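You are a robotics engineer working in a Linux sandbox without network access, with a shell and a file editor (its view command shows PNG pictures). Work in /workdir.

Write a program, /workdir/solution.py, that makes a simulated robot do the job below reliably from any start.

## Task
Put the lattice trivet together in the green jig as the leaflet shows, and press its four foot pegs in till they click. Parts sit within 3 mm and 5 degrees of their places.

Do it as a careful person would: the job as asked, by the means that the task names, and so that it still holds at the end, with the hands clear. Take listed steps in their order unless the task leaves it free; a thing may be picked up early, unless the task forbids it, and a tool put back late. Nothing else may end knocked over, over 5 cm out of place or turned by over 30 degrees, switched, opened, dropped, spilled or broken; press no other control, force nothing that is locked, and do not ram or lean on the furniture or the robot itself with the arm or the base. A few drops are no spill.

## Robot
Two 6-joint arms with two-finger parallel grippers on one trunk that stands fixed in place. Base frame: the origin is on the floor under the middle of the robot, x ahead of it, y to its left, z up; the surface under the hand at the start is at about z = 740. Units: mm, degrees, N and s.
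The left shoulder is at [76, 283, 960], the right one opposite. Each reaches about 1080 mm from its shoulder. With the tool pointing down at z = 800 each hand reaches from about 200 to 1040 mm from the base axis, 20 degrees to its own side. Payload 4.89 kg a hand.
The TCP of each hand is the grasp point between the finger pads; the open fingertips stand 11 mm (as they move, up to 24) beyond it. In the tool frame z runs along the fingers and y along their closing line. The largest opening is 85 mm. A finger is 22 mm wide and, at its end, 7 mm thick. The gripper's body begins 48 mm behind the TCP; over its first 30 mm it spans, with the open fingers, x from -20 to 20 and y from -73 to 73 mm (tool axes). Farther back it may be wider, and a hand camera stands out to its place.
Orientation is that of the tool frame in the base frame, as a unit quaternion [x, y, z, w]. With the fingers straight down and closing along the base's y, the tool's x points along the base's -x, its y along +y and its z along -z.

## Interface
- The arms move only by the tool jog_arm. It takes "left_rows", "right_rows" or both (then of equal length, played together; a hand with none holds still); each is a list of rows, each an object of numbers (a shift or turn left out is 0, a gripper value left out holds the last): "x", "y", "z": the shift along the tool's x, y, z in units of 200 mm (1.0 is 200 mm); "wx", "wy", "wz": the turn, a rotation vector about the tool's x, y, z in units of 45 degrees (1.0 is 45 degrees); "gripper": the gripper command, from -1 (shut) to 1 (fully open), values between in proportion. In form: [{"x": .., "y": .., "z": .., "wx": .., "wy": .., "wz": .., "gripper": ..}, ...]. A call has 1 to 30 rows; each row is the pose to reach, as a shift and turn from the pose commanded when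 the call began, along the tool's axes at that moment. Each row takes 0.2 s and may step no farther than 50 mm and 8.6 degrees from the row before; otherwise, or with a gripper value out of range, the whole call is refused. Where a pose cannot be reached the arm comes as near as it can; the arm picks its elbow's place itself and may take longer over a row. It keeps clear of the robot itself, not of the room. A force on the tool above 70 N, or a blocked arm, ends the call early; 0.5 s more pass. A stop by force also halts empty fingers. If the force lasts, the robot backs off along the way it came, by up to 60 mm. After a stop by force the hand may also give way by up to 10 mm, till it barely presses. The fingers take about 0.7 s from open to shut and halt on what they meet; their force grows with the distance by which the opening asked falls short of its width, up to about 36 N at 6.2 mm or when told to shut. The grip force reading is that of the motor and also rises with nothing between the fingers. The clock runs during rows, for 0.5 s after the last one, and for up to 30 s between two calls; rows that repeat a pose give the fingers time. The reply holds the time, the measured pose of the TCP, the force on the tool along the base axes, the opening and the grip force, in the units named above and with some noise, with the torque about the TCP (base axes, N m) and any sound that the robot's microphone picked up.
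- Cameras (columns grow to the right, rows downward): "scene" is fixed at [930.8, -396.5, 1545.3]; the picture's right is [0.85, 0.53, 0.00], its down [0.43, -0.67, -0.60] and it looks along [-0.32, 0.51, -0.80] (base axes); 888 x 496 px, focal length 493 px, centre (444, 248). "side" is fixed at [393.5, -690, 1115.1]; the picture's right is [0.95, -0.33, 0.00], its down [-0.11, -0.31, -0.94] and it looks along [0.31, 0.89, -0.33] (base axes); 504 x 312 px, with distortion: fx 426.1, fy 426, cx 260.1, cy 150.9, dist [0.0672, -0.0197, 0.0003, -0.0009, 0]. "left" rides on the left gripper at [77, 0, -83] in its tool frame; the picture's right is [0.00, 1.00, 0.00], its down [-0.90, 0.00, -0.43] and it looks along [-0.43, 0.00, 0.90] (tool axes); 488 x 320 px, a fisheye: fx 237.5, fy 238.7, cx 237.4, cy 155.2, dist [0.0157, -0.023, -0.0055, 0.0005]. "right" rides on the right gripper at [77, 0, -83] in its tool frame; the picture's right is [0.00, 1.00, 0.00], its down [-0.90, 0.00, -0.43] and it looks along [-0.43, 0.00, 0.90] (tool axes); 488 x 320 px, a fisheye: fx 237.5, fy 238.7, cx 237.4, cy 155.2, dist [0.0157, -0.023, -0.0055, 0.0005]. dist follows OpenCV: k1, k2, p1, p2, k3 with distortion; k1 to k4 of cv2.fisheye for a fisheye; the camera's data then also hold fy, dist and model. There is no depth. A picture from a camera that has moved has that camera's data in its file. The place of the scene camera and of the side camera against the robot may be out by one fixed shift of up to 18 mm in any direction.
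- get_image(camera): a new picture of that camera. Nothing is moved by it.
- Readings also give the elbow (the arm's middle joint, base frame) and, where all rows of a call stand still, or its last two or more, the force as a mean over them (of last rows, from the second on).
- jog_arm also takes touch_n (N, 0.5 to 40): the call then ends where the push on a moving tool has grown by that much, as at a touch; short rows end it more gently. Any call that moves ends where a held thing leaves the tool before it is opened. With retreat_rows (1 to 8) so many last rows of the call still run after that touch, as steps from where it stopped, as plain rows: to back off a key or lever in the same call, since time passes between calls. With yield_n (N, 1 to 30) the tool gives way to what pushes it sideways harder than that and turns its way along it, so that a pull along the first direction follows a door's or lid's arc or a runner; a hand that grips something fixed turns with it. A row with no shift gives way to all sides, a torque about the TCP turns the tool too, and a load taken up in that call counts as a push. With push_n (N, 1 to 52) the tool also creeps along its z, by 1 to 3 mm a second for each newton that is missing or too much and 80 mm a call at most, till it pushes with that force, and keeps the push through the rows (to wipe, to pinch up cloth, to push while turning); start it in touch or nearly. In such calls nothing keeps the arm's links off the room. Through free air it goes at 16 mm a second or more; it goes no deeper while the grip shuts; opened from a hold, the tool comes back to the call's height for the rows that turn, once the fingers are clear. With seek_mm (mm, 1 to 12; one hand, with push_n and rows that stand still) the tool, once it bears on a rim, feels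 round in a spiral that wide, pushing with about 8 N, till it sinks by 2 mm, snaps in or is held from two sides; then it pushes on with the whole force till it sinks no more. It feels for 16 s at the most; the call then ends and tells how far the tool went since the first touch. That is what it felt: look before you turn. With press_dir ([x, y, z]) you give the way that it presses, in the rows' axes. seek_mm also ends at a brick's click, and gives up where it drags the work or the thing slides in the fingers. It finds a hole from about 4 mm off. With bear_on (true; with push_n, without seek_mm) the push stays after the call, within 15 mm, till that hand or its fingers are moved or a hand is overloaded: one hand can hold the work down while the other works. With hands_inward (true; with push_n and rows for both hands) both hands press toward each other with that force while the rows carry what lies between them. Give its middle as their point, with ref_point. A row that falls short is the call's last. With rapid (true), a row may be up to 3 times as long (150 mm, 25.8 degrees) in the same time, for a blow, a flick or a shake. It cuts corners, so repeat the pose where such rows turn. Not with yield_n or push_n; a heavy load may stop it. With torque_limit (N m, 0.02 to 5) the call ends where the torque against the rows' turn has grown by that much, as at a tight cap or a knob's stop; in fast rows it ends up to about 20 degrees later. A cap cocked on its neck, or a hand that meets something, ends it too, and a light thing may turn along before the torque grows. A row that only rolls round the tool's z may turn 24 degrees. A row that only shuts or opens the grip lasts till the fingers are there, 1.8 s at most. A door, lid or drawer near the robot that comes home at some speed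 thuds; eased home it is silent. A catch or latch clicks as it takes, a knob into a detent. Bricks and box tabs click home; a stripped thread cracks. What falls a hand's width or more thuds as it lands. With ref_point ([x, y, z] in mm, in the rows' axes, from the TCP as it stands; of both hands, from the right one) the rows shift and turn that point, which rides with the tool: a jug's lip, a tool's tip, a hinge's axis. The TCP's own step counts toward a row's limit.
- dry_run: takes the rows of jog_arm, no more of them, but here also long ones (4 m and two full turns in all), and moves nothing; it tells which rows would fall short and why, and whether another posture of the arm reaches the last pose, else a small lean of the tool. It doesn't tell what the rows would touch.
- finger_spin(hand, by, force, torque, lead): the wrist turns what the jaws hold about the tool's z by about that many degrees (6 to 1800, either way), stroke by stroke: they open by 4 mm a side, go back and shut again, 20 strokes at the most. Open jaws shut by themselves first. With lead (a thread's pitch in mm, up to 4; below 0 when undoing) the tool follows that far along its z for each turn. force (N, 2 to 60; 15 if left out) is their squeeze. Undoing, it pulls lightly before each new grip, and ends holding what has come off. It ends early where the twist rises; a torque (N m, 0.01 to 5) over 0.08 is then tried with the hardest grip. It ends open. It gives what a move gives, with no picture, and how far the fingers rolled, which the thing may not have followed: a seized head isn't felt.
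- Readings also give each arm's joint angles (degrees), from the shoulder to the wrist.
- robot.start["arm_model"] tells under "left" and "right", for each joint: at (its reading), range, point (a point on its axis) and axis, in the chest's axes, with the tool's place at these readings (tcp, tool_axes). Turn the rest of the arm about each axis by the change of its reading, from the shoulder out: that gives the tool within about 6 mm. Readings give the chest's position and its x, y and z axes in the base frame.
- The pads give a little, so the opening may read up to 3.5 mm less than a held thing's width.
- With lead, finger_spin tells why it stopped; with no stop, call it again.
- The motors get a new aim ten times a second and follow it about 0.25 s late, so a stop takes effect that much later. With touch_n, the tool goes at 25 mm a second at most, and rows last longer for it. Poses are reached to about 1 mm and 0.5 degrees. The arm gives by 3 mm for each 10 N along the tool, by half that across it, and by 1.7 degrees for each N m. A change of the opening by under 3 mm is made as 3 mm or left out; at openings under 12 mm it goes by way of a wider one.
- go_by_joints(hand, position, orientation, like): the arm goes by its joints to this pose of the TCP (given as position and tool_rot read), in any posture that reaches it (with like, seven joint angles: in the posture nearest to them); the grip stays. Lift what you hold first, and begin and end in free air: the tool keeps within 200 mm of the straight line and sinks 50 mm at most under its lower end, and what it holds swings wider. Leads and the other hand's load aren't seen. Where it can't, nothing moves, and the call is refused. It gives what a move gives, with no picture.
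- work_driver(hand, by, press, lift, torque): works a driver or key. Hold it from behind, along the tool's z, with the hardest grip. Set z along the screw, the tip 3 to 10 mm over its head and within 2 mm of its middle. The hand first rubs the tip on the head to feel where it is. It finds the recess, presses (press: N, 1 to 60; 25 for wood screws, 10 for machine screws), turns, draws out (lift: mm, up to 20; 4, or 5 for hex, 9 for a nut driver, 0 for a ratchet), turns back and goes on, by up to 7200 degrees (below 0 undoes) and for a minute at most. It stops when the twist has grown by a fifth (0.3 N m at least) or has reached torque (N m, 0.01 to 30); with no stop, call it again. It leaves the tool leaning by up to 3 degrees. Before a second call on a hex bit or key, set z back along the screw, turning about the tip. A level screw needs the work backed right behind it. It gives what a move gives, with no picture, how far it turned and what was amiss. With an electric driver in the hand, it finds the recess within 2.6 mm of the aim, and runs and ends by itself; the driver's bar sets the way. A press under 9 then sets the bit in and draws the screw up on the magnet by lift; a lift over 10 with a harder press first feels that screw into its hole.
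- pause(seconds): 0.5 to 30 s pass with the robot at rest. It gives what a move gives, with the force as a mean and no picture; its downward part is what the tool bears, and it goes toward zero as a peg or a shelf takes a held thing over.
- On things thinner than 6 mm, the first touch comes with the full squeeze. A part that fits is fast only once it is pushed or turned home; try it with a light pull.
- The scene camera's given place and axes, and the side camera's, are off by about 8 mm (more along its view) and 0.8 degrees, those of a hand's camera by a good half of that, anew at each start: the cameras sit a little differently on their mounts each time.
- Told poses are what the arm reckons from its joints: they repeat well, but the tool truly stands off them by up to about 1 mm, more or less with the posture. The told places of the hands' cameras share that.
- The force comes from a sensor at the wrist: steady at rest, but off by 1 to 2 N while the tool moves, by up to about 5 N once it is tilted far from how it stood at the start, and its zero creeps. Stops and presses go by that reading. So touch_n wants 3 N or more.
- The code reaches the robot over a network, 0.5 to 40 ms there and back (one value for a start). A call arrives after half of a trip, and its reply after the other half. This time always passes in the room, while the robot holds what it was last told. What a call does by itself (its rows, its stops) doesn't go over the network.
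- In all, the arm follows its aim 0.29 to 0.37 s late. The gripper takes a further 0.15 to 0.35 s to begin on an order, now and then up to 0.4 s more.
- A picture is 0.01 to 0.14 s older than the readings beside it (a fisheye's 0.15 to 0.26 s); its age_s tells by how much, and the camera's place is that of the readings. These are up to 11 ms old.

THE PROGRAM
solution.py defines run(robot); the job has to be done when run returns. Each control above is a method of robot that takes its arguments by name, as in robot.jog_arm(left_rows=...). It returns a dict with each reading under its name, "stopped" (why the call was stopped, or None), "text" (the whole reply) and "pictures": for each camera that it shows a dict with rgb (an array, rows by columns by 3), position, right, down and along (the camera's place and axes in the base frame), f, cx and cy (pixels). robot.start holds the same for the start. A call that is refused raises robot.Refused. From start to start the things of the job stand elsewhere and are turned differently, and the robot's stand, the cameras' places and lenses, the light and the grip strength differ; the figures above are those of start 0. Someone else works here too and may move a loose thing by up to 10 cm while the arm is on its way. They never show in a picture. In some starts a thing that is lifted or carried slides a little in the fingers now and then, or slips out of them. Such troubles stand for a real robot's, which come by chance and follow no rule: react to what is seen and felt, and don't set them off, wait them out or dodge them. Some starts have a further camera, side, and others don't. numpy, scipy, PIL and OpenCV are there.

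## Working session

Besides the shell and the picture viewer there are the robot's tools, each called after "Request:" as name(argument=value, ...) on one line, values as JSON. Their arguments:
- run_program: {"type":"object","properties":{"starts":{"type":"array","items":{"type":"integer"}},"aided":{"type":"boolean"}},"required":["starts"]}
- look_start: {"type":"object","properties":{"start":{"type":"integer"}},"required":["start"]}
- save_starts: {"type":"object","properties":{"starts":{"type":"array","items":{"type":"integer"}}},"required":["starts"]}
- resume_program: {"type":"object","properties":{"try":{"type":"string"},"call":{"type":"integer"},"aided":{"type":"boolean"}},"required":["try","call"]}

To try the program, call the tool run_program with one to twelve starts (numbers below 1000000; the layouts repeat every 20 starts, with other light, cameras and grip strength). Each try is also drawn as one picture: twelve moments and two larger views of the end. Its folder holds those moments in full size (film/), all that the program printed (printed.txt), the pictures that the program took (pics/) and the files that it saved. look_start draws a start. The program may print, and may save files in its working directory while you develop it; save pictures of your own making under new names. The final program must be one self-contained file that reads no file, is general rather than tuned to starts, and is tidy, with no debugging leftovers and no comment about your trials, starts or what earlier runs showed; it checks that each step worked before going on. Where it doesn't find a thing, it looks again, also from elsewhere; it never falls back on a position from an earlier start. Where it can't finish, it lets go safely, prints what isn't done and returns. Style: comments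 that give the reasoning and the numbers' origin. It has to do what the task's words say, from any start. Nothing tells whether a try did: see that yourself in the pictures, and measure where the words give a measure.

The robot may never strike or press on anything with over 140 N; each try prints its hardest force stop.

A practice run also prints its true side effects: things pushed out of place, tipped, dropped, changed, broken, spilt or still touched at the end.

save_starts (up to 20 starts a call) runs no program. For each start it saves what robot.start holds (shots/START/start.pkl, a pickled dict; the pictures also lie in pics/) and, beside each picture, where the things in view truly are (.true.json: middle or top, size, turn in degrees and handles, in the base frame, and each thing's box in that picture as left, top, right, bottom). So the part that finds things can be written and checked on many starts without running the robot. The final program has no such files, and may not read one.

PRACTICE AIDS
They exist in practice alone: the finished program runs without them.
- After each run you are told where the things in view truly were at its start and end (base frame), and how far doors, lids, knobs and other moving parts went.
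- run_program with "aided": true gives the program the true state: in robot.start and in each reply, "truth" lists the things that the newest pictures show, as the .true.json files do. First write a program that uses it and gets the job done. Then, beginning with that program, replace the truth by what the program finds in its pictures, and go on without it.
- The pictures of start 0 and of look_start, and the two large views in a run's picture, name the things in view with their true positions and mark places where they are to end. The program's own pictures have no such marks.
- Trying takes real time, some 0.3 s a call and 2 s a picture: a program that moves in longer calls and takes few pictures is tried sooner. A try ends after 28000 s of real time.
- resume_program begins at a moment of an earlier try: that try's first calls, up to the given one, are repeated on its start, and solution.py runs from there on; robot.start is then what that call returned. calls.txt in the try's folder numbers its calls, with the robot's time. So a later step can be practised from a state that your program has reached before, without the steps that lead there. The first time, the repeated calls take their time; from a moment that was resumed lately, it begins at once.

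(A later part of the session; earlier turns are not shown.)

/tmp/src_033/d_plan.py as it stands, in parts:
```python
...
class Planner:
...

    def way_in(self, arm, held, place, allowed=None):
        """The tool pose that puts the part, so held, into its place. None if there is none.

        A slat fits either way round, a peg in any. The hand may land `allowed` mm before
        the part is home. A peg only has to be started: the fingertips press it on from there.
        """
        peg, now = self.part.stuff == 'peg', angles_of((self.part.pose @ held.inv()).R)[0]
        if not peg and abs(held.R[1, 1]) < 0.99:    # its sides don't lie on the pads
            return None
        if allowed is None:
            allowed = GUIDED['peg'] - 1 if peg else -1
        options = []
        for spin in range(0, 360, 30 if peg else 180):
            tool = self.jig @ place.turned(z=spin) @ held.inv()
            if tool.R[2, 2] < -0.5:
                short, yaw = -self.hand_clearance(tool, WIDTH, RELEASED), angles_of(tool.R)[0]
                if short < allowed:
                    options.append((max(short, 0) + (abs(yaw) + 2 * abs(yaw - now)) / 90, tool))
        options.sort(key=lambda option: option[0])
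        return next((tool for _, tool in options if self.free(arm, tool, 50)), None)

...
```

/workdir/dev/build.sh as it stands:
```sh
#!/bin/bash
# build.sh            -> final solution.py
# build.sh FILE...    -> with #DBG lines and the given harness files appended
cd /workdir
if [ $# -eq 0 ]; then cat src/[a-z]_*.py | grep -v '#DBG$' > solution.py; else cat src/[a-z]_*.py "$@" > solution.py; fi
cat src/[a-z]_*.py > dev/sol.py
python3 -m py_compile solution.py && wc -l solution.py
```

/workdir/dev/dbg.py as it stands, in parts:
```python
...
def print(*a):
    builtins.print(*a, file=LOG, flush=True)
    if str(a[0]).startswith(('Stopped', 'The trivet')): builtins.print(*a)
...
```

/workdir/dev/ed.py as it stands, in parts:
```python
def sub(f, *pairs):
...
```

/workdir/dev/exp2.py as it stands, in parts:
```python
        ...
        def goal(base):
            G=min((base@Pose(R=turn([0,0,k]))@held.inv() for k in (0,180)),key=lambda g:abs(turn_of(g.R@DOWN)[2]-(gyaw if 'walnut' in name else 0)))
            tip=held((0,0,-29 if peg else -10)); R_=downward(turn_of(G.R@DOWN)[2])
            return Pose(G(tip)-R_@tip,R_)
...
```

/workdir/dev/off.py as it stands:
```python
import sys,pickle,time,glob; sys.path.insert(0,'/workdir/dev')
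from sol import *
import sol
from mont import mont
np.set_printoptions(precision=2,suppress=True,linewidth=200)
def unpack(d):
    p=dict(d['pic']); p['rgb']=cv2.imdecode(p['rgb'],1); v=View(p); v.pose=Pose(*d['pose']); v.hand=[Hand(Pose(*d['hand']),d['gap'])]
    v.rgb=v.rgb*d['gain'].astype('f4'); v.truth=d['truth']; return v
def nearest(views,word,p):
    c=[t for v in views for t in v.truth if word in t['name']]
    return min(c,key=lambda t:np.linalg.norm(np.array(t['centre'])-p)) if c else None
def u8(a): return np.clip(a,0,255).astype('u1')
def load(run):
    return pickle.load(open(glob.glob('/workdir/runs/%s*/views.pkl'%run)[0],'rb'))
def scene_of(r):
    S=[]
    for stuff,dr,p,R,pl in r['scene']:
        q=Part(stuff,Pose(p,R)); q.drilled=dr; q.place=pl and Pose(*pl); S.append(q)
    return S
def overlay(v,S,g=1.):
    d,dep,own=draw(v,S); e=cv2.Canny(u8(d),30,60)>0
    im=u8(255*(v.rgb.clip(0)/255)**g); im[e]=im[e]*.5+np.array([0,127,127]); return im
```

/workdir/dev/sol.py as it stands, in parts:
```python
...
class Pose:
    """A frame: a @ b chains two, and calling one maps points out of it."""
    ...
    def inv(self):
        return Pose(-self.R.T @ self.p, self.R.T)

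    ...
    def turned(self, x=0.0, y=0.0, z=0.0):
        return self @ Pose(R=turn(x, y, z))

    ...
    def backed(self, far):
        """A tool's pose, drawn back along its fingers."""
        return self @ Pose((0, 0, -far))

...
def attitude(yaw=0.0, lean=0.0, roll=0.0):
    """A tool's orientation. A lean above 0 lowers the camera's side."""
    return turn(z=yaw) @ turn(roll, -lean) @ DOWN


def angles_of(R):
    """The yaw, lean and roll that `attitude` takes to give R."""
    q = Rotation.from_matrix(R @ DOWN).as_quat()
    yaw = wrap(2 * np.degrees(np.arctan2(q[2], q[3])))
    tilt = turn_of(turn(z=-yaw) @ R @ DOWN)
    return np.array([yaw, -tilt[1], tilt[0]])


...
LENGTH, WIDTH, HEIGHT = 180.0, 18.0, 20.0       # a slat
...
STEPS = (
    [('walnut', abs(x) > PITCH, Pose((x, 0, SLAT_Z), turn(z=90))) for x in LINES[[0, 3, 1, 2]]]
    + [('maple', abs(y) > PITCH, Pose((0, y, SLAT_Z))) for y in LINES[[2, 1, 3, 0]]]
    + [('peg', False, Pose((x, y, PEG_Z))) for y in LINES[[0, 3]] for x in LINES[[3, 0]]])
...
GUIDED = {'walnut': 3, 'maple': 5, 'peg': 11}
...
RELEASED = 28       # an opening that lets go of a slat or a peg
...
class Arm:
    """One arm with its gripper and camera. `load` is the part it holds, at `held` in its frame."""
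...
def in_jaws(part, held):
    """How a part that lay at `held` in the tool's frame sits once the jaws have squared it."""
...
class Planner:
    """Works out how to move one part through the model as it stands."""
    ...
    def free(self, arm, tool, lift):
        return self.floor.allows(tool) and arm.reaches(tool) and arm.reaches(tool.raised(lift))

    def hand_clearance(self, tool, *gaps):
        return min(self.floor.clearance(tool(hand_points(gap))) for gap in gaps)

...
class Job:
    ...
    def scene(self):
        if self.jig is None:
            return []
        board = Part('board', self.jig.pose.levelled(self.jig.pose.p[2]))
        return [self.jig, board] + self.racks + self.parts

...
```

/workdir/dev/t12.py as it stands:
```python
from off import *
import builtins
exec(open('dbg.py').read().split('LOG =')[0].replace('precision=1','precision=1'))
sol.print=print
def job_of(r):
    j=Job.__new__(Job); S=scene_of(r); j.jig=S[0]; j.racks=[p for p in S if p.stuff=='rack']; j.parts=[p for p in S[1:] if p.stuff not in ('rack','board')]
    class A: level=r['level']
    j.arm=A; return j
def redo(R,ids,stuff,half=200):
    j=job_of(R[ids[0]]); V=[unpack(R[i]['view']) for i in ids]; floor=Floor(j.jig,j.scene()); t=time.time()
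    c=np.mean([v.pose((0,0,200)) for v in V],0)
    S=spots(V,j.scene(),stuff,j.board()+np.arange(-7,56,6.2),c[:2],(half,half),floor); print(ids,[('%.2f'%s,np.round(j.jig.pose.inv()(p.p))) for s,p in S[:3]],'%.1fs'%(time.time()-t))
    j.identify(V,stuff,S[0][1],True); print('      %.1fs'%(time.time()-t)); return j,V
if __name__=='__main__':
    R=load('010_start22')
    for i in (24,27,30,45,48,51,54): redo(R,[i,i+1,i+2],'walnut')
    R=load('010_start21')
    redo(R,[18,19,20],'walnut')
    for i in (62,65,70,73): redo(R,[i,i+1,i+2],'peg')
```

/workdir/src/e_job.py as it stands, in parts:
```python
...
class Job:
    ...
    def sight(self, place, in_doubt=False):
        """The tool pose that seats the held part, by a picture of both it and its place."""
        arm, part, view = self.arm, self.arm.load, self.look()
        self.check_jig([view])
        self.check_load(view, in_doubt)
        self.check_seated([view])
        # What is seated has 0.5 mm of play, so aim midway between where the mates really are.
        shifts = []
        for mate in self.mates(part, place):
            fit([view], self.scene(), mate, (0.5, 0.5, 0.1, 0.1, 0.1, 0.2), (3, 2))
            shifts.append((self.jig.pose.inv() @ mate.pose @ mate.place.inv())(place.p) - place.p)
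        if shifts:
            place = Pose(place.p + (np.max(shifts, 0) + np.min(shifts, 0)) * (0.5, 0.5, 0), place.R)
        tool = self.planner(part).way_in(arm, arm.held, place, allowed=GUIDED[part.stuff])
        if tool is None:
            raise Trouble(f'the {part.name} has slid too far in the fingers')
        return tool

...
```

```bash
cd /workdir; cat src/c_arm.py; grep -n -A14 'drilled maple slat \[ 0. 69' runs/036_start233/log.txt | cut -c1-180 | head -50; grep -l 'laid down and taken' runs/0{29,34}_*/printed.txt runs/0{19,28,30}_*/log.txt
```

```text
# -------------------------------------------------------------------- moving

RELEASED = 28       # an opening that lets go of a slat or a peg
AIR = 18            # how much wider than a part the jaws open to take it
CLEARANCE = 10      # under a carried part: enough if it sags, and only a short fall


class Trouble(Exception):
    """A step failed in a way that another try may mend."""


class Arm:
    """One arm with its gripper and camera. `load` is the part it holds, at `held` in its frame."""

    def __init__(self, robot, side):
        self.robot, self.side, self.sign = robot, side, 1 if side == 'left' else -1
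        self.read(robot.start)
        self.partner = self.load = self.held = self.plumb = None
        self.clicked, self.gripped = False, 0       # a peg's click was heard; the load's width
        self.camera = self.pose.inv() @ View(robot.start['pictures'][side]).pose
        self.gain = np.ones(3)          # the camera's white balance
        self.level = None               # the height of the jig's top, as this arm reckons it
        # Rows count from the commanded pose, which is never told, and the joints stick
        # about 0.5 mm off it. So it is reckoned here, and corrected by a running mean.
        self.aim, self.readings = self.pose, np.ones(6)
        model = robot.start['arm_model'][side]
        chest = Pose(robot.start['chest position'], np.transpose(robot.start['chest axes']))
        real = [i for i, axis in enumerate(model['axis']) if np.any(axis)]
        self.home, self.ranges = np.array(model['at'])[real], np.array(model['range'])[real]
        self.axes = np.array(model['axis'])[real] @ chest.R.T
        self.pivots = chest(model['point'])[real]
        self.home_tool = chest @ Pose(model['tcp'], np.transpose(model['tool_axes']))

    def read(self, reply):
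        self.pose = Pose(reply[self.side + '_position'],
                         Rotation.from_quat(reply[self.side + '_tool_rot']).as_matrix())
        self.gap = reply[self.side + '_finger_gap']
        self.reply = reply  #DBG

    def reaches(self, goal):
        """Whether the arm gets there in its first posture, with room in every joint."""
        if abs(angles_of(goal.R)[0]) > 135:
            return False
        joints = self.home.astype(float)
        for aim in between(self.home_tool, goal, (0.25, 0.5, 0.75, 1, 1, 1, 1)):
            link, axes, pivots = Pose(), [], []
            for axis, pivot, angle in zip(self.axes, self.pivots, joints - self.home):
                axes.append(link.R @ axis)
                pivots.append(link(pivot))
                R = turn(*axis * angle)
                link = link @ Pose(pivot - R @ pivot, R)
            tool = link @ self.home_tool
            # Turns are weighed by the 300 mm from the wrist to the fingers.
            miss = np.r_[aim.p - tool.p, 300 * np.radians(turn_of(aim.R @ tool.R.T))]
            slope = np.c_[np.cross(axes, tool.p - pivots), 300 * np.array(axes)]
            joints += np.degrees(np.linalg.solve(slope @ slope.T + 100 * np.eye(6), slope @ miss))
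        room = np.minimum(joints - self.ranges[:, 0], self.ranges[:, 1] - joints)
        # A straight elbow (third joint) or a straight wrist (fifth) makes the arm sluggish.
        return (np.linalg.norm(miss) < 2 and room.min() > 6 and joints[2] > 22
                and 25 < abs(joints[4]) < 155)

    def play(self, poses, gap=None, touching=False, **options):
        """Go through these poses, one a row. Gives False where a touch ended that early."""
        for first in range(0, len(poses), 30):
            chunk = poses[first:first + 30]
            moves = [(self.aim.inv() @ pose).vector() / ([200] * 3 + [45] * 3) for pose in chunk]
            rows = [dict(zip(('x', 'y', 'z', 'wx', 'wy', 'wz'), move.tolist())) for move in moves]
            if gap is not None:
                rows[0]['gripper'] = gap / 42.5 - 1
            try:
                reply = self.robot.jog_arm(**{self.side + '_rows': rows}, **options)
            except self.robot.Refused as refusal:
                raise Trouble(f'a move was refused: {refusal}') from None
            self.read(reply)
            self.clicked |= 'snap' in str(reply.get('heard'))
            self.heard = reply.get('heard') or ''; self.heard and print('      heard', self.heard)  #DBG
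            stopped = reply['stopped']
            self.reckon(chunk, stopped, touching, options)
            lost = 'left the tool' in (stopped or '')       # this may be told a call late
            if self.load and (lost or self.gap < self.gripped / 2):
                name, self.load.pose = self.load.name, self.pose @ self.held
                self.load = None
                raise Trouble(f'the {name} slipped out of the fingers')
            if stopped and not options and not lost:
                raise Trouble(f'the arm was {stopped}')
            if stopped:
                return False
        return True

    def reckon(self, poses, stopped, touching, options):
        """Work out the commanded pose after a call."""
        if stopped and ('now the measured' in stopped or not options) or 'seek_mm' in options:
            self.aim, self.readings = self.pose, np.zeros(6)
        elif stopped or 'push_n' in options:                # those moves go straight down
            nearest = min(poses[::-1], key=lambda pose: np.linalg.norm(pose.p - self.pose.p))
            last = nearest if stopped else poses[-1]
            self.aim, self.readings[2] = last.raised(self.pose.p[2] - last.p[2]), 0
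        elif touching:
            self.aim = poses[-1]
        else:
            aim = poses[-1]
            off = np.r_[self.pose.p - aim.p, turn_of(self.pose.R @ aim.R.T)]
            self.readings = np.minimum(self.readings + 1, 8)
            self.readings[np.abs(off) > 2.5] = 1            # too far for sticking joints
            off /= self.readings
            self.aim = Pose(aim.p + off[:3], turn(*off[3:]) @ aim.R)

    def go(self, *goals, step=35.0, settle=1, **options):
        """Go straight from goal to goal, `step` mm and at most 7 degrees a row."""
        path = [self.aim]
        for goal in goals:
            far = np.linalg.norm(goal.p - path[-1].p) / step
            round_ = np.linalg.norm(angles_of(goal.R) - angles_of(path[-1].R)) / 7
            count = int(np.ceil(max(far, round_, 1)))
            path += between(path[-1], goal, np.arange(1, count + 1) / count)
        return self.play(path[1:] + path[-1:] * settle, **options)

    def feel(self, goal, force, step=1.5):
        """Creep toward a pose till the push has grown by `force`. Gives whether it did."""
        return not self.go(goal, step=step, settle=0, touching=True, touch_n=force)

    def bear(self, force, wiggle=0):
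        """Press straight down, at rest or going round a spiral that wide and back."""
        rows = [self.aim] * 3
        if wiggle:
            radii = wiggle * np.interp(np.arange(28), (0, 14, 20, 27), (0.3, 1, 1, 0))
            rows = [Pose(self.aim.p + turn(z=50 * i)[:, 0] * radius, self.aim.R)
                    for i, radius in enumerate(radii)] + rows[:2]
        self.play(rows, push_n=force, press_dir=(-self.aim.R[2]).tolist())

    def grip(self, gap):
        self.play([self.aim], gap=gap, touching=True)

    def take(self, part, tool):
        """Bring the open fingers round a part, and shut them."""
        self.go(tool.backed(24), step=8)
        if self.feel(tool, 8, step=4):
            raise Trouble(f'the fingers met something beside the {part.name}')
        self.grip(0)
        if self.gap < STEM:
            raise Trouble(f'the fingers missed the {part.name}')
        self.load, self.gripped = part, self.gap
        self.held = in_jaws(part, self.pose.inv() @ part.pose)
        up = self.pose.R[2]
        self.plumb = turn(y=np.degrees(np.arctan2(up[0], up[2])))
        print('    grip %.1f' % self.gap, self.held.p, 'force', self.reply[self.side + '_gripper_force'])  #DBG

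    def release(self, opening=RELEASED, back=30):
        """Ease off, open, and draw back along the fingers."""
        self.go(Pose((*self.aim.p[:2], self.pose.p[2] + 0.5), self.aim.R), touching=True)
        if self.load:
            self.load.pose, self.load = self.pose @ self.held, None
        self.grip(opening)
        self.go(self.aim.backed(back), step=10)

    def park(self):
        """Draw back to this arm's own side, where the other can't meet it."""
        spot = Pose((450, 400 * self.sign, TABLE + 240), attitude())
        if np.linalg.norm(self.aim.p - spot.p) > 10:
            self.go(self.aim.raised(max(TABLE + 150 - self.aim.p[2], 0)), spot)

    def look(self):
        reply = self.robot.get_image(camera=self.side)
        view = View(reply['pictures'][self.side])
        view.pose = self.pose @ self.camera
        view.hand = [Hand(self.pose, self.gap)]
        view.truth = reply.get('truth'); view.picture = reply['pictures'][self.side]; view.gap = self.gap; view.keys = list(reply)  #DBG
        if self.load:
            self.load.pose = self.pose @ self.held
        return view


class Floor:
    """How high the model stands at each spot, in 1 mm cells, grown sideways by `margin`."""

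    HALF = 700

    def __init__(self, jig, parts, margin=0):
        self.jig, self.board = jig.pose, jig.pose.p[2] - JIG_HEIGHT
        self.corner = jig.pose.p[:2] - self.HALF
        self.map = np.full((2 * self.HALF,) * 2, self.board - BOARD_HEIGHT, np.float32)
        bodies = [part.pose(solid.corners) for part in parts for solid in part.solids]
        for body in sorted(bodies, key=lambda corners: corners[:, 2].max()):
            hull = cv2.convexHull(np.round(body[:, :2] - self.corner).astype(np.int32))
            cv2.fillConvexPoly(self.map, hull, float(body[:, 2].max()))
        self.map = cv2.dilate(self.map, np.ones((2 * margin + 1,) * 2, np.uint8))

    def __call__(self, points):
        cells = np.round(points[..., :2] - self.corner).astype(int).clip(0, 2 * self.HALF - 1)
        # The leaflet leans back behind the board: keep off it with a slope steeper than its own.
        leaflet = self.board - BOARD_HEIGHT + 2 * (self.jig.inv()(points)[..., 0] - LEAFLET)
        return np.maximum(self.map[cells[..., 1], cells[..., 0]], leaflet)

    def clearance(self, points):
        return (points[..., 2] - self(points)).min(-1)

    def bear(self, slat, pose):
        """The pose in which a slat let down here would lie: on its two highest supports."""
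        points = slat.outline()
        heights = (self(pose(points)) - pose(points)[:, 2]).reshape(-1, 4).max(1)
        x = points[::4, 0]
        slopes = (heights[x > 0] - heights[x < 0, None]) / (x[x > 0] - x[x < 0, None])
        middles = heights[x > 0] - slopes * x[x > 0]
        pitch = np.degrees(np.arctan(slopes.flat[middles.argmax()]))
        pitched = turn(*np.cross(pose.R[:, 0], (0, 0, pitch))) @ pose.R
        return Pose(pose.p, pitched).raised(middles.max())

    def allows(self, tool):
        """Whether the wrist doesn't lean out over the board's ends, where a wall may stand."""
        tip, wrist = np.abs(self.jig.inv()(tool([(0, 0, 0), (0, 0, -300)]))[:, 1])
        return wrist < max(tip, BOARD_Y[1]) + 30
133:== drilled maple slat [ 0. 69.] time 357.6
134-        [view 35]
135-    pick 1066/2103 right [88. 10. -0.] [-3.8  0.  21.7] 36 moved [ 0.3 -0.1  0.  -0.  -0.  -0. ] 0.99 @[  47. -245.   -2.] tilt 0 err [0.6 0.  0.6] tt 0
136-    grip 18.0 [ 0.6 -0.  21.3] force 27.9
137-the drilled maple slat has to be laid down and taken anew; trying again
138-    route [array([  47., -246.,    8.]), array([  48., -246.,    8.]), array([  48., -246.,    8.]), array([  49., -246.,    8.]), array([  50., -246.,    8.])]
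139-    put down [90.4 10.2  0.1] [  50. -246.   -3.]
140-        [view 36]
141-      jig [ 0.1  0.9 -0.2  0.2 -0.  -0.5] 0.96
142-        [view 37]
143-        [view 38]
144-        [view 39]
145-        [view 40]
146-    spots [('0.95', array([  54., -246.,    6.])), ('0.18', array([ 128., -392.,  -13.])), ('0.15', array([ 207., -236.,   -1.])), ('0.13', array([ 183., -234.,   43.]))]
147-    identify maple 0.73 1645/3207 @[  51. -246.   -3.] tilt 5 err [-0.3  0.2 -0.3] tt 0 roll -5 1.1715482736629113
148:== drilled maple slat [ 0. 69.] time 410.7
149-        [view 41]
150-    pick 1159/2115 right [90.6 10.   0. ] [ 3.8 -0.  21.7] 36 moved [ 0.7  0.4  0.  -0.   0.   0.1] 0.94 @[  52. -247.   -2.] tilt 0 err [ 0.1 -0.5  0.6] tt 0
151-    grip 18.0 [-0.1 -0.  21.6] force 27.8
152-the drilled maple slat has to be laid down and taken anew; trying again
153-    route [array([  52., -247.,    8.]), array([  55., -247.,    8.]), array([  54., -249.,    8.]), array([  50., -248.,    8.]), array([  50., -246.,    8.])]
154-    put down [-90.1  10.1   0. ] [  50. -246.   -3.]
155-        [view 42]
156-      jig [ 0.1 -0.5 -0.4  0.   0.1  0.1] 0.95
157-        [view 43]
158-        [view 44]
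159-        [view 45]
160-        [view 46]
161-    spots [('0.95', array([  51., -245.,    5.])), ('0.15', array([ 128., -391.,  -13.])), ('0.15', array([ 203., -237.,    6.])), ('0.13', array([ 190., -425.,  -13.]))]
162-    identify maple 0.71 1678/3193 @[  49. -245.   -4.] tilt 6 err [ 0.  -0.2 -0.7] tt 0 roll -6 1.1009859059737395
163:== drilled maple slat [ 0. 69.] time 484.1
164-        [view 47]
165-    pick 1028/2120 right [90.2 10.   0. ] [ 3.8 -0.  21.7] 36 moved [ 0.3  0.2  0.  -0.   0.  -0. ] 0.98 @[  49. -245.   -2.] tilt 0 err [ 0.2 -0.5  0.6] tt 0
166-    grip 18.0 [-0.2 -0.  22.8] force 27.8
167-    route [array([  49., -245.,    7.]), array([  68., -226.,    7.]), array([  66., -168.,    7.]), array([ 43., -70.,  35.]), array([-0., 69., 35.])]
168-        [view 48]
169-      jig [ 0.6 -0.2 -0.1  0.3 -0.2  0.5] 0.79
170-      load 1 [-0.   0.1  0. ] [0.  0.  0.3] 0.99 @[-0. 70. 35.] tilt 0 err [ 1.  -0.3 -0.4] tt 0 gap 18.0
171-        [view 49]
172-      jig [-0.4 -0.2 -0.2  0.3 -0.1 -0. ] 0.78
173-      load 1 [-0. -0.  0.] [0. 0. 0.] 0.98 @[ 1. 69. 32.] tilt 0 err [ 0.5 -0.8 -0.2] tt 1 gap 18.0
174-      lower -0.6 [0.2 0.1]
175-    touch 0 0 -0.6 -0.7 [0.2 0.2] 
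176-    press -0.5 0.0 [-1.2, -0.6, 7.3] None
177-    press -0.5 0.0 [-0.6, 0.5, 3.0] None
runs/034_start232/printed.txt
runs/019_start150/log.txt
runs/019_start152/log.txt
runs/019_start153/log.txt
runs/019_start154/log.txt
runs/019_start155/log.txt
runs/019_start158/log.txt
runs/019_start159/log.txt
runs/019_start160/log.txt
```

```bash
cd /workdir/dev; cat > t44.py <<'EOF'
from t12 import *
R=load('036_start233'); r=R[35]; j=job_of(r)
part=min([p for p in j.parts if p.stuff=='maple'],key=lambda p:np.linalg.norm(p.pose.p-j.jig.pose((47,-245,0))))
P=Planner(j.jig,j.scene(),part); place=STEPS[6][2]; print(place.p)
class Robot: start=pickle.load(open('/workdir/shots/233/start.pkl','rb'))
arms=[Arm(Robot,s) for s in('left','right')]
for lean in(0,10,20):
  for along in (-7.7,-3.8,0,3.8,7.7):
    for spin in (0,):
      g=Pose((along,0,0),attitude(spin,lean)).backed(22); held=in_jaws(part,g.inv()); row=[]
      for sp in(0,180):
        tool=P.jig@place.turned(z=sp)@held.inv()
        if abs(angles_of(tool.R)[0])<135:
          row.append([round(-P.hand_clearance(tool@Pose((dx,0,0)),WIDTH,RELEASED),1) for dx in(-1.5,-1,-.5,0,.5,1,1.5)]); row.append([P.free(a,tool,50) for a in arms])
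      print(lean,along,np.array(row[0]),row[1],[P.free(a,part.pose@Pose((along,0,0),attitude(s,lean)).backed(22),60) for a in arms for s in(0,180)])
EOF
OMP_NUM_THREADS=1 python3 t44.py
```

```text
[ 0.  69.   5.3]
0 -7.7 [12. 12. 12. 12. 12. 12. 12.] [np.True_, np.False_] [np.False_, np.False_, np.True_, np.True_]
0 -3.8 [12. 12. 12. 12. 12. 12. 12.] [np.True_, np.False_] [np.False_, np.False_, np.True_, np.True_]
0 0 [-3.3 -3.3 -3.3 -3.2 -3.2 -3.2 -3.3] [np.True_, np.False_] [np.False_, np.False_, np.True_, np.True_]
0 3.8 [12.  12.  12.  12.  12.  -3.3 -3.3] [np.True_, np.False_] [np.False_, np.False_, np.True_, np.True_]
0 7.7 [12. 12. 12. 12. 12. 12. 12.] [np.True_, np.False_] [np.False_, np.False_, np.True_, np.True_]
10 -7.7 [13.6 13.7 13.8 13.9 14.  14.  14.1] [np.True_, np.True_] [np.False_, np.True_, np.True_, np.True_]
10 -3.8 [ 3.8 13.7 13.8 13.9 14.  14.  14.1] [np.True_, np.True_] [np.False_, np.True_, np.True_, np.True_]
10 0 [-1.6 -1.6 -1.5 -1.4 -1.3  4.2  4.3] [np.True_, np.True_] [np.False_, np.True_, np.True_, np.True_]
10 3.8 [ 9.8  9.9 10.  10.1 10.2 10.3 -1.1] [np.True_, np.True_] [np.False_, np.True_, np.True_, np.True_]
10 7.7 [10.8 10.9 10.9 10.1 10.2 10.3 10.3] [np.True_, np.True_] [np.False_, np.True_, np.True_, np.True_]
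20 -7.7 [15.1 15.3 15.5 15.6 15.8 16.  16.1] [np.True_, np.True_] [np.False_, np.True_, np.True_, np.True_]
20 -3.8 [ 5.7  5.9 15.  15.6 15.8 16.  16.1] [np.True_, np.True_] [np.False_, np.True_, np.True_, np.True_]
20 0 [-0.1  0.   0.2  5.8  6.4  6.6  6.8] [np.True_, np.True_] [np.False_, np.True_, np.True_, np.True_]
20 3.8 [7.6 7.8 8.  8.1 8.3 8.5 0.9] [np.True_, np.True_] [np.False_, np.True_, np.True_, np.True_]
20 7.7 [9.5 9.7 9.8 8.1 8.3 8.5 8.7] [np.True_, np.True_] [np.False_, np.True_, np.True_, np.True_]
```

```bash
cd /workdir/dev; python3 - <<'EOF'
from ed import sub
sub('c_arm.py', '''        """Whether the arm gets there in its first posture, with room in every joint."""
        if abs(angles_of(goal.R)[0]) > 135:
''','''        """Whether the arm gets there in its first posture, with room in every joint."""
        # A grasp comes out 1 mm off its plan, which must not put the goal out of reach.
        leeway = 2 if self.load else 0
        if abs(angles_of(goal.R)[0]) > 135 + leeway:
''', '''        return (np.linalg.norm(miss) < 2 and room.min() > 6 and joints[2] > 22
                and 25 < abs(joints[4]) < 155)
''','''        spare = room.min() - 6, joints[2] - 22, 65 - abs(abs(joints[4]) - 90)
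        return np.linalg.norm(miss) < 2 and min(spare) > -leeway
''')
sub('d_plan.py', "def way_in(self, arm, held, place, allowed=None):", "def way_in(self, arm, held, place):",
'''        A slat fits either way round, a peg in any. The hand may land `allowed` mm before
        the part is home. A peg only has to be started: the fingertips press it on from there.
''','''        A slat fits either way round, a peg in any. Once the place guides the part, the hand
        may land: the fingertips press it on from there. But a grasp is planned with 1 mm
        to spare, and for a slat so that the hand doesn't land at all.
''', '''        if allowed is None:
            allowed = GUIDED['peg'] - 1 if peg else -1
''','''        allowed = GUIDED[self.part.stuff]
        if not arm.load:
            allowed = allowed - 1 if peg else -1
''')
sub('e_job.py', "way_in(arm, arm.held, place, allowed=GUIDED[part.stuff])", "way_in(arm, arm.held, place)")
EOF
grep -n 'way_in' ../src/*.py; cd ..; dev/build.sh dev/dbg.py; grep -h 'laid down' -B3 runs/019_start15[0-9]/log.txt | grep pick | cut -c1-150; cat dev/sab.py
```

```text
../src/d_plan.py:137:        uses = functools.partial(self.way_in, place=place), self.handover, self.rest
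../src/d_plan.py:147:    def way_in(self, arm, held, place):
../src/e_job.py:485:        tool = self.planner(part).way_in(arm, arm.held, place)
../src/e_job.py:661:        tool = self.planner(part).way_in(self.arm, self.arm.held, place)
1912 solution.py


# ---- sabotage: drop things mid-carry
SAB = dict(rng=None, on=False, n=0, P={'walnut': 0.3, 'maple': 0.4, 'peg': 0.3}, MAX=6, TUMBLE=0.5)
_carry = Job.carry
def carry(self, goal):
    if SAB['rng'] is None: SAB['rng'] = np.random.default_rng(int(np.asarray(self.robot.start['pictures']['left']['rgb'], np.int64).sum()))
    SAB['on'] = SAB['n'] < SAB['MAX'] and SAB['rng'].random() < SAB['P'][self.arm.load.stuff]
    try: _carry(self, goal)
    finally: SAB['on'] = False
Job.carry = carry
_play = Arm.play
def play(self, poses, gap=None, touching=False, **options):
    if not SAB['on']: return _play(self, poses, gap, touching, **options)
    SAB['on'] = False; SAB['n'] += 1
    k = int(SAB['rng'].integers(2, max(len(poses) - 1, 3))); load = self.load
    _play(self, poses[:k])
    if load.stuff != 'peg' and SAB['rng'].random() < SAB['TUMBLE'] and self.aim.R[2, 2] < -0.9:
        slat = self.pose @ self.held; ang = SAB['rng'].uniform(35, 55)
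        opts = [(slat.turned(x=s * ang) @ self.held.inv()).raised(12) for s in (1, -1)]
        goal = min(opts, key=lambda t: np.linalg.norm(t.backed(300).p[:2] - (300, 0)))
        if self.reaches(goal): self.go(self.aim.raised(12), goal, step=15); print('    tumble')
        _play(self, [self.aim], gap=self.gap + 14, touching=True); self.gripped = 0
        self.load.pose = self.pose @ self.held; self.load = None
        self.go(self.aim.backed(40), step=20); print('    SABOTAGE', load.name, k, len(poses))
        raise Trouble('tumbled')
    _play(self, (poses[k:] + poses[-1:] * 3)[:3], gap=self.gap + 6, touching=True)
    print('    SABOTAGE', load.name, k, len(poses))
    _play(self, [self.aim], gap=0, touching=True)
    if self.load:
        self.load.pose = self.pose @ self.held; self.load = None
        raise Trouble('sabotage kept hold')
Arm.play = play
```

```bash
cd /workdir; dev/build.sh dev/dbg.py dev/sab.py
```

```text
1945 solution.py
```

Request:
run_program(starts=[252,253,254,255,256,257], aided=true)

```text
start 252: the program ran to its end; ended at 1169 s after 485 calls; force stops 0; side effects: none; picture: runs/037_start252/film.png
truly, at the start (base frame, mm): drilled walnut slat middle [746.0, 365.0, 769.0], turned -88.0 degrees; drilled maple slat middle [802.0, -125.0, 769.0], turned -92.0 degrees; plain walnut slat middle [690.0, 365.0, 769.0], turned -89.0 degrees; plain maple slat middle [858.0, -125.0, 769.0], turned -91.0 degrees; plain walnut slat middle [858.0, 365.0, 769.0], turned -91.0 degrees; plain maple slat middle [746.0, -125.0, 769.0], turned -89.0 degrees; drilled walnut slat middle [802.0, 365.0, 769.0], turned -92.0 degrees; drilled maple slat middle [690.0, -125.0, 769.0], turned -88.0 degrees; foot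 peg middle [908.0, 195.0, 774.0], turned -90.0 degrees; foot peg middle [908.0, 145.0, 774.0], turned -90.0 degrees; foot peg middle [908.0, 95.0, 774.0], turned -90.0 degrees; foot peg middle [908.0, 45.0, 774.0], turned -90.0 degrees; trivet jig middle [753.0, 120.0, 766.0], turned -90.0 degrees; trivet kit board middle [795.0, 120.0, 757.0], turned -90.0 degrees
truly, at the end (base frame, mm): drilled walnut slat middle [685.0, 120.0, 778.0], turned -90.0 degrees; drilled maple slat middle [754.0, 189.0, 777.0], turned 180.0 degrees; plain walnut slat middle [731.0, 120.0, 777.0], turned -90.0 degrees; plain maple slat middle [754.0, 97.0, 777.0], turned 180.0 degrees; plain walnut slat middle [777.0, 120.0, 777.0], turned 90.0 degrees; plain maple slat middle [754.0, 143.0, 777.0], turned 180.0 degrees; drilled walnut slat middle [823.0, 120.0, 778.0], turned -90.0 degrees; drilled maple slat middle [754.0, 51.0, 777.0], turned 0.0 degrees; foot peg middle [823.0, 189.0, 785.0], turned -72.0 degrees; foot peg middle [685.0, 51.0, 785.0], turned -145.0 degrees; foot peg middle [685.0, 189.0, 785.0], turned -89.0 degrees; foot peg middle [823.0, 51.0, 785.0], turned -90.0 degrees; oak drawer pull middle [505.0, -590.0, 754.0], turned 87.0 degrees; walnut candle block middle [585.0, -600.0, 754.0], turned 98.0 degrees; beech door wedge middle [670.0, -590.0, 754.0], turned 94.0 degrees
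The trivet is together and its four pegs are home.

start 253: the program ran to its end; ended at 1150 s after 489 calls; force stops 0; side effects: none; picture: runs/037_start253/film.png
truly, at the start (base frame, mm): drilled walnut slat middle [746.0, 365.0, 769.0], turned -88.0 degrees; drilled maple slat middle [802.0, -125.0, 769.0], turned -92.0 degrees; plain walnut slat middle [690.0, 365.0, 769.0], turned -89.0 degrees; plain maple slat middle [858.0, -125.0, 769.0], turned -91.0 degrees; plain walnut slat middle [858.0, 365.0, 769.0], turned -91.0 degrees; plain maple slat middle [746.0, -125.0, 769.0], turned -89.0 degrees; drilled walnut slat middle [802.0, 365.0, 769.0], turned -92.0 degrees; drilled maple slat middle [690.0, -125.0, 769.0], turned -88.0 degrees; foot peg middle [908.0, 195.0, 774.0], turned -90.0 degrees; foot peg middle [908.0, 145.0, 774.0], turned -90.0 degrees; foot peg middle [908.0, 95.0, 774.0], turned -90.0 degrees; foot peg middle [908.0, 45.0, 774.0], turned -90.0 degrees; trivet jig middle [753.0, 120.0, 766.0], turned -90.0 degrees; trivet kit board middle [795.0, 120.0, 757.0], turned -90.0 degrees
truly, at the end (base frame, mm): drilled walnut slat middle [685.0, 119.0, 778.0], turned -90.0 degrees; drilled maple slat middle [754.0, 188.0, 777.0], turned -180.0 degrees; plain walnut slat middle [731.0, 120.0, 777.0], turned -90.0 degrees; plain maple slat middle [754.0, 96.0, 777.0], turned 180.0 degrees; plain walnut slat middle [777.0, 120.0, 777.0], turned -90.0 degrees; plain maple slat middle [754.0, 142.0, 777.0], turned 180.0 degrees; drilled walnut slat middle [823.0, 119.0, 778.0], turned -90.0 degrees; drilled maple slat middle [755.0, 50.0, 777.0], turned 0.0 degrees; foot peg middle [823.0, 188.0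, 785.0], turned -91.0 degrees; foot peg middle [686.0, 188.0, 785.0], turned 168.0 degrees; foot peg middle [685.0, 50.0, 785.0], turned -90.0 degrees; foot peg middle [823.0, 50.0, 785.0], turned -90.0 degrees; oak drawer pull middle [505.0, -590.0, 754.0], turned 87.0 degrees; walnut candle block middle [585.0, -600.0, 754.0], turned 98.0 degrees; beech door wedge middle [670.0, -590.0, 754.0], turned 94.0 degrees
The trivet is together and its four pegs are home.

start 254: the program ran to its end; ended at 1333 s after 535 calls; force stops 0; side effects: none; picture: runs/037_start254/film.png
truly, at the start (base frame, mm): drilled walnut slat middle [646.0, 215.0, 769.0], turned -88.0 degrees; drilled maple slat middle [702.0, -275.0, 769.0], turned -92.0 degrees; plain walnut slat middle [590.0, 215.0, 769.0], turned -89.0 degrees; plain maple slat middle [758.0, -275.0, 769.0], turned -91.0 degrees; plain walnut slat middle [758.0, 215.0, 769.0], turned -91.0 degrees; plain maple slat middle [646.0, -275.0, 769.0], turned -89.0 degrees; drilled walnut slat middle [702.0, 215.0, 769.0], turned -92.0 degrees; drilled maple slat middle [590.0, -275.0, 769.0], turned -88.0 degrees; foot peg middle [808.0, 45.0, 774.0], turned -90.0 degrees; foot peg middle [808.0, -5.0, 774.0], turned -90.0 degrees; foot peg middle [808.0, -55.0, 774.0], turned -90.0 degrees; foot peg middle [808.0, -105.0, 774.0], turned -90.0 degrees; trivet jig middle [653.0, -30.0, 766.0], turned -90.0 degrees; trivet kit board middle [695.0, -30.0, 757.0], turned -90.0 degrees
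truly, at the end (base frame, mm): drilled walnut slat middle [586.0, -29.0, 778.0], turned -90.0 degrees; drilled maple slat middle [654.0, 40.0, 777.0], turned -180.0 degrees; plain walnut slat middle [631.0, -29.0, 777.0], turned -90.0 degrees; plain maple slat middle [654.0, -52.0, 777.0], turned -180.0 degrees; plain walnut slat middle [677.0, -29.0, 777.0], turned -90.0 degrees; plain maple slat middle [654.0, -6.0, 777.0], turned 0.0 degrees; drilled walnut slat middle [723.0, -29.0, 778.0], turned -90.0 degrees; drilled maple slat middle [654.0, -98.0, 777.0], turned 0.0 degrees; foot peg middle [723.0, 40.0, 785.0], turned -91.0 degrees; foot peg middle [586.0, -98.0, 785.0], turned -90.0 degrees; foot peg middle [586.0, 40.0, 785.0], turned -91.0 degrees; foot peg middle [723.0, -98.0, 785.0], turned -90.0 degrees; oak drawer pull middle [405.0, -740.0, 754.0], turned 87.0 degrees; walnut candle block middle [485.0, -750.0, 754.0], turned 98.0 degrees; beech door wedge middle [570.0, -740.0, 754.0], turned 94.0 degrees
The trivet is together and its four pegs are home.

start 255: the program ran to its end; ended at 2163 s after 727 calls; force stops 0; side effects: none; picture: runs/037_start255/film.png
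truly, at the start (base frame, mm): drilled walnut slat middle [596.0, 265.0, 769.0], turned -88.0 degrees; drilled maple slat middle [652.0, -225.0, 769.0], turned -92.0 degrees; plain walnut slat middle [540.0, 265.0, 769.0], turned -89.0 degrees; plain maple slat middle [708.0, -225.0, 769.0], turned -91.0 degrees; plain walnut slat middle [708.0, 265.0, 769.0], turned -91.0 degrees; plain maple slat middle [596.0, -225.0, 769.0], turned -89.0 degrees; drilled walnut slat middle [652.0, 265.0, 769.0], turned -92.0 degrees; drilled maple slat middle [540.0, -225.0, 769.0], turned -88.0 degrees; foot peg middle [758.0, 95.0, 774.0], turned -90.0 degrees; foot peg middle [758.0, 45.0, 774.0], turned -90.0 degrees; foot peg middle [758.0, -5.0, 774.0], turned -90.0 degrees; foot peg middle [758.0, -55.0, 774.0], turned -90.0 degrees; trivet jig middle [603.0, 20.0, 766.0], turned -90.0 degrees; trivet kit board middle [645.0, 20.0, 757.0], turned -90.0 degrees
truly, at the end (base frame, mm): drilled walnut slat middle [535.0, 19.0, 777.0], turned -90.0 degrees; drilled maple slat middle [605.0, 88.0, 777.0], turned -180.0 degrees; plain walnut slat middle [581.0, 19.0, 777.0], turned -90.0 degrees; plain maple slat middle [605.0, -4.0, 777.0], turned -180.0 degrees; plain walnut slat middle [627.0, 19.0, 777.0], turned -90.0 degrees; plain maple slat middle [605.0, 42.0, 777.0], turned 0.0 degrees; drilled walnut slat middle [673.0, 19.0, 777.0], turned -90.0 degrees; drilled maple slat middle [604.0, -50.0, 777.0], turned 0.0 degrees; foot peg middle [758.0, 95.0, 774.0], turned -90.0 degrees; foot peg middle [758.0, 45.0, 774.0], turned -90.0 degrees; foot peg middle [758.0, -5.0, 774.0], turned -90.0 degrees; foot peg middle [656.0, -32.0, 785.0], turned -90.0 degrees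; walnut candle block middle [435.0, -700.0, 754.0], turned 98.0 degrees; oak drawer pull middle [355.0, -690.0, 754.0], turned 87.0 degrees; beech door wedge middle [520.0, -690.0, 754.0], turned 94.0 degrees
Stopped: too many tries failed

start 256: the program ran to its end; ended at 1228 s after 490 calls; force stops 0; side effects: none; picture: runs/037_start256/film.png
truly, at the start (base frame, mm): drilled walnut slat middle [646.0, 265.0, 769.0], turned -88.0 degrees; drilled maple slat middle [702.0, -225.0, 769.0], turned -92.0 degrees; plain walnut slat middle [590.0, 265.0, 769.0], turned -89.0 degrees; plain maple slat middle [758.0, -225.0, 769.0], turned -91.0 degrees; plain walnut slat middle [758.0, 265.0, 769.0], turned -91.0 degrees; plain maple slat middle [646.0, -225.0, 769.0], turned -89.0 degrees; drilled walnut slat middle [702.0, 265.0, 769.0], turned -92.0 degrees; drilled maple slat middle [590.0, -225.0, 769.0], turned -88.0 degrees; foot peg middle [808.0, 95.0, 774.0], turned -90.0 degrees; foot peg middle [808.0, 45.0, 774.0], turned -90.0 degrees; foot peg middle [808.0, -5.0, 774.0], turned -90.0 degrees; foot peg middle [808.0, -55.0, 774.0], turned -90.0 degrees; trivet jig middle [653.0, 20.0, 766.0], turned -90.0 degrees; trivet kit board middle [695.0, 20.0, 757.0], turned -90.0 degrees
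truly, at the end (base frame, mm): drilled walnut slat middle [585.0, 20.0, 778.0], turned -90.0 degrees; drilled maple slat middle [654.0, 89.0, 777.0], turned -180.0 degrees; plain walnut slat middle [630.0, 20.0, 777.0], turned -90.0 degrees; plain maple slat middle [654.0, -3.0, 777.0], turned 0.0 degrees; plain walnut slat middle [676.0, 20.0, 777.0], turned -90.0 degrees; plain maple slat middle [654.0, 43.0, 777.0], turned 0.0 degrees; drilled walnut slat middle [723.0, 20.0, 778.0], turned -90.0 degrees; drilled maple slat middle [654.0, -49.0, 777.0], turned 0.0 degrees; foot peg middle [723.0, 89.0, 785.0], turned -90.0 degrees; foot peg middle [585.0, 88.0, 785.0], turned -90.0 degrees; foot peg middle [585.0, -49.0, 785.0], turned -91.0 degrees; foot peg middle [723.0, -49.0, 785.0], turned -90.0 degrees; oak drawer pull middle [405.0, -690.0, 754.0], turned 87.0 degrees; walnut candle block middle [485.0, -700.0, 754.0], turned 98.0 degrees; beech door wedge middle [570.0, -690.0, 754.0], turned 94.0 degrees
The trivet is together and its four pegs are home.

start 257: the program ran to its end; ended at 791 s after 376 calls; force stops 0; side effects: none; picture: runs/037_start257/film.png
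truly, at the start (base frame, mm): drilled walnut slat middle [646.0, 315.0, 769.0], turned -88.0 degrees; drilled maple slat middle [702.0, -175.0, 769.0], turned -92.0 degrees; plain walnut slat middle [590.0, 315.0, 769.0], turned -89.0 degrees; plain maple slat middle [758.0, -175.0, 769.0], turned -91.0 degrees; plain walnut slat middle [758.0, 315.0, 769.0], turned -91.0 degrees; plain maple slat middle [646.0, -175.0, 769.0], turned -89.0 degrees; drilled walnut slat middle [702.0, 315.0, 769.0], turned -92.0 degrees; drilled maple slat middle [590.0, -175.0, 769.0], turned -88.0 degrees; foot peg middle [808.0, 145.0, 774.0], turned -90.0 degrees; foot peg middle [808.0, 95.0, 774.0], turned -90.0 degrees; foot peg middle [808.0, 45.0, 774.0], turned -90.0 degrees; foot peg middle [808.0, -5.0, 774.0], turned -90.0 degrees; trivet jig middle [653.0, 70.0, 766.0], turned -90.0 degrees; trivet kit board middle [695.0, 70.0, 757.0], turned -90.0 degrees
truly, at the end (base frame, mm): drilled walnut slat middle [585.0, 70.0, 778.0], turned -90.0 degrees; drilled maple slat middle [654.0, 139.0, 777.0], turned -180.0 degrees; plain walnut slat middle [631.0, 70.0, 777.0], turned -90.0 degrees; plain maple slat middle [654.0, 47.0, 777.0], turned -180.0 degrees; plain walnut slat middle [677.0, 70.0, 777.0], turned -90.0 degrees; plain maple slat middle [654.0, 93.0, 777.0], turned 0.0 degrees; drilled walnut slat middle [723.0, 70.0, 778.0], turned -90.0 degrees; drilled maple slat middle [654.0, 1.0, 777.0], turned 0.0 degrees; foot peg middle [723.0, 139.0, 785.0], turned -91.0 degrees; foot peg middle [585.0, 1.0, 785.0], turned -78.0 degrees; foot peg middle [585.0, 139.0, 785.0], turned 149.0 degrees; foot peg middle [723.0, 1.0, 785.0], turned -89.0 degrees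; oak drawer pull middle [405.0, -640.0, 754.0], turned 87.0 degrees; walnut candle block middle [485.0, -650.0, 754.0], turned 98.0 degrees; beech door wedge middle [570.0, -640.0, 754.0], turned 94.0 degrees; trivet jig middle [654.0, 70.0, 766.0], turned -90.0 degrees
The trivet is together and its four pegs are home.
```

```bash
cd /workdir/runs/037_start255; grep -n 'SABO' log.txt; awk '/== foot peg/ {p=1} p' log.txt | grep -v '\[view' | cut -c1-190 | head -70; grep trying log.txt | sort | uniq -c; ls pics | tail -3
```

```text
79:    SABOTAGE plain walnut slat 21 24
97:    SABOTAGE plain walnut slat 2 8
116:    SABOTAGE plain walnut slat 2 32
146:    SABOTAGE plain maple slat 25 43
221:    SABOTAGE foot peg 9 12
== foot peg [ 69. -69.] time 682.9
    pick 107/224 right [-0.  0.  0.] [ 0.  0. 19.] 34 moved [ 0.   0.1  0.   0.  -0.  -0. ] 0.90 @[154. -76.   1.] tilt 0 err [-0.2  0.  -1. ] tt 0
    grip 16.0 [-0.2 -0.  19.1] force 24.0
    route [array([154., -76.,  34.]), array([133., -74.,  34.]), array([112., -72.,  42.]), array([ 90., -71.,  48.]), array([ 69., -69.,  48.])]
    SABOTAGE foot peg 9 12
the foot peg slipped out of the fingers; trying again
      jig [ 0.2  0.  -0.3  0.   0.1 -0. ] 0.95
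    spots [('0.82', array([ 47., -49.,  11.])), ('0.31', array([109.,  23.,  30.])), ('0.29', array([-81., -72.,  42.])), ('0.27', array([ -4., 101.,   5.]))]
    spots [('0.85', array([ 47., -49.,  11.])), ('0.16', array([ 53., -67.,  36.]))]
    identify peg 0.53 214/292 @[ 52. -53.  14.] tilt 119 err [-0.1  0.5 -1.2] tt 120 roll 119 False
== foot peg [ 69. -69.] time 739.5
    pick 217/313 right [-0.1  0.  -0. ] [ -1.5  19.1 -29.8] 44 moved [ 0.  -0.  -0.1  0.  -0.1  0. ] 0.87 @[ 52. -53.  14.] tilt 119 err [-0.1  0.4 -1.2] tt 120
    grip 8.0 [12.9 -0.  33.6] force 23.8
the foot peg slipped out of the fingers; trying again
      jig [ 0.1 -2.  -0.5 -0.   0.2 -0.2] 0.94
    spots [('0.83', array([ 46., -45.,  12.])), ('0.30', array([-104.,  -61.,   36.])), ('0.28', array([104.,  35.,  43.])), ('0.28', array([-62., -95.,  42.]))]
    spots [('0.83', array([ 46., -45.,  12.])), ('0.17', array([ 54., -63.,  37.]))]
    identify peg 0.52 199/291 @[ 51. -50.  14.] tilt 113 err [-0.9  0.5 -0.5] tt 116 roll 114 False
== foot peg [ 69. -69.] time 811.1
    drag None
the foot peg lay where no hand could take it; trying again
      jig [-0.2  0.4 -0.4  0.   0.2  0.1] 0.95
    spots [('0.78', array([ 46., -44.,  12.])), ('0.30', array([-104.,  -48.,   36.])), ('0.29', array([104.,  47.,  37.])), ('0.28', array([104.,  67.,  18.]))]
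    spots [('0.84', array([ 46., -46.,  12.])), ('0.19', array([ 54., -64.,  36.]))]
    identify peg 0.55 203/292 @[ 51. -50.  14.] tilt 113 err [-1.   0.6 -0.2] tt 116 roll 113 False
== foot peg [ 69. -69.] time 868.3
    drag None
the foot peg lay where no hand could take it; trying again
      jig [ 0.  -0.2 -0.6 -0.   0.2 -0.1] 0.94
    spots [('0.80', array([ 48., -46.,  12.])), ('0.29', array([104.,  46.,  43.])), ('0.28', array([-104.,  -48.,   42.])), ('0.28', array([148.,  34.,  31.]))]
    spots [('0.82', array([ 46., -46.,  12.])), ('0.17', array([ 56., -64.,  37.]))]
    identify peg 0.54 200/291 @[ 51. -50.  14.] tilt 116 err [-0.8  0.6 -0.7] tt 116 roll 116 False
== foot peg [ 69. -69.] time 930.0
    drag None
the foot peg lay where no hand could take it; trying again
      jig [-0.   0.1 -0.5  0.   0.2  0.1] 0.96
    spots [('0.80', array([ 46., -46.,  12.])), ('0.29', array([104.,  48.,  37.])), ('0.28', array([-104.,  -48.,   42.])), ('0.28', array([107.,  66.,  18.]))]
    spots [('0.83', array([ 46., -46.,  12.])), ('0.18', array([ 54., -64.,  36.]))]
    identify peg 0.54 199/291 @[ 51. -50.  14.] tilt 115 err [-0.8  0.4 -0.6] tt 116 roll 115 False
== foot peg [ 69. -69.] time 995.6
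    drag None
the foot peg lay where no hand could take it; trying again
      jig [-0.1  0.1 -0.4  0.1  0.2 -0.1] 0.95
    spots [('0.78', array([ 47., -46.,  12.])), ('0.31', array([-103.,  -48.,   36.])), ('0.28', array([105.,  50.,  30.])), ('0.28', array([105.,  68.,  18.]))]
    spots [('0.82', array([ 47., -46.,  12.])), ('0.18', array([ 55., -64.,  37.]))]
    identify peg 0.53 199/291 @[ 51. -50.  14.] tilt 114 err [-1.   0.7 -0.3] tt 116 roll 114 False
== foot peg [ 69. -69.] time 1059.3
    drag None
the foot peg lay where no hand could take it; trying again
      jig [ 0.  -0.1 -0.5 -0.   0.1  0.1] 0.95
    spots [('0.81', array([ 46., -46.,  12.])), ('0.30', array([-104.,  -48.,   36.])), ('0.28', array([104.,  50.,  37.])), ('0.28', array([104.,  68.,  18.]))]
    spots [('0.82', array([ 46., -46.,  12.])), ('0.18', array([ 54., -64.,  36.]))]
    identify peg 0.54 200/291 @[ 51. -51.  13.] tilt 117 err [-0.9  0.3 -0.7] tt 116 roll 117 False
== foot peg [ 69. -69.] time 1129.5
    drag None
the foot peg lay where no hand could take it; trying again
      jig [ 0.2 -0.1 -0.5  0.   0.2 -0.1] 0.93
    spots [('0.79', array([ 46., -45.,  12.])), ('0.29', array([-104.,  -48.,   36.])), ('0.29', array([104.,  47.,  43.])), ('0.28', array([106.,  65.,  18.]))]
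    spots [('0.84', array([ 46., -47.,  12.])), ('0.19', array([ 54., -65.,  36.]))]
    identify peg 0.57 204/294 @[ 51. -50.  14.] tilt 112 err [-0.9  0.5 -0.3] tt 116 roll 112 False
== foot peg [ 69. -69.] time 1190.7
    drag None
the foot peg lay where no hand could take it; trying again
      jig [-0.  -0.  -0.4  0.   0.2 -0.1] 0.94
    spots [('0.80', array([ 48., -46.,  12.])), ('0.30', array([-104.,  -48.,   36.])), ('0.29', array([104.,  48.,  37.])), ('0.28', array([104.,  66.,  18.]))]
    spots [('0.83', array([ 46., -46.,  12.])), ('0.17', array([ 54., -64.,  36.]))]
    identify peg 0.57 201/291 @[ 51. -50.  14.] tilt 115 err [-1.1  0.5 -0.3] tt 116 roll 115 False
== foot peg [ 69. -69.] time 1254.0
    drag None
the foot peg lay where no hand could take it; trying again
     22 the foot peg lay where no hand could take it; trying again
      2 the foot peg slipped out of the fingers; trying again
      1 the plain maple slat slipped out of the fingers; trying again
      1 the plain walnut slat slipped out of the fingers; trying again
      2 tumbled; trying again
785_right.png
787_right.json
787_right.png
```

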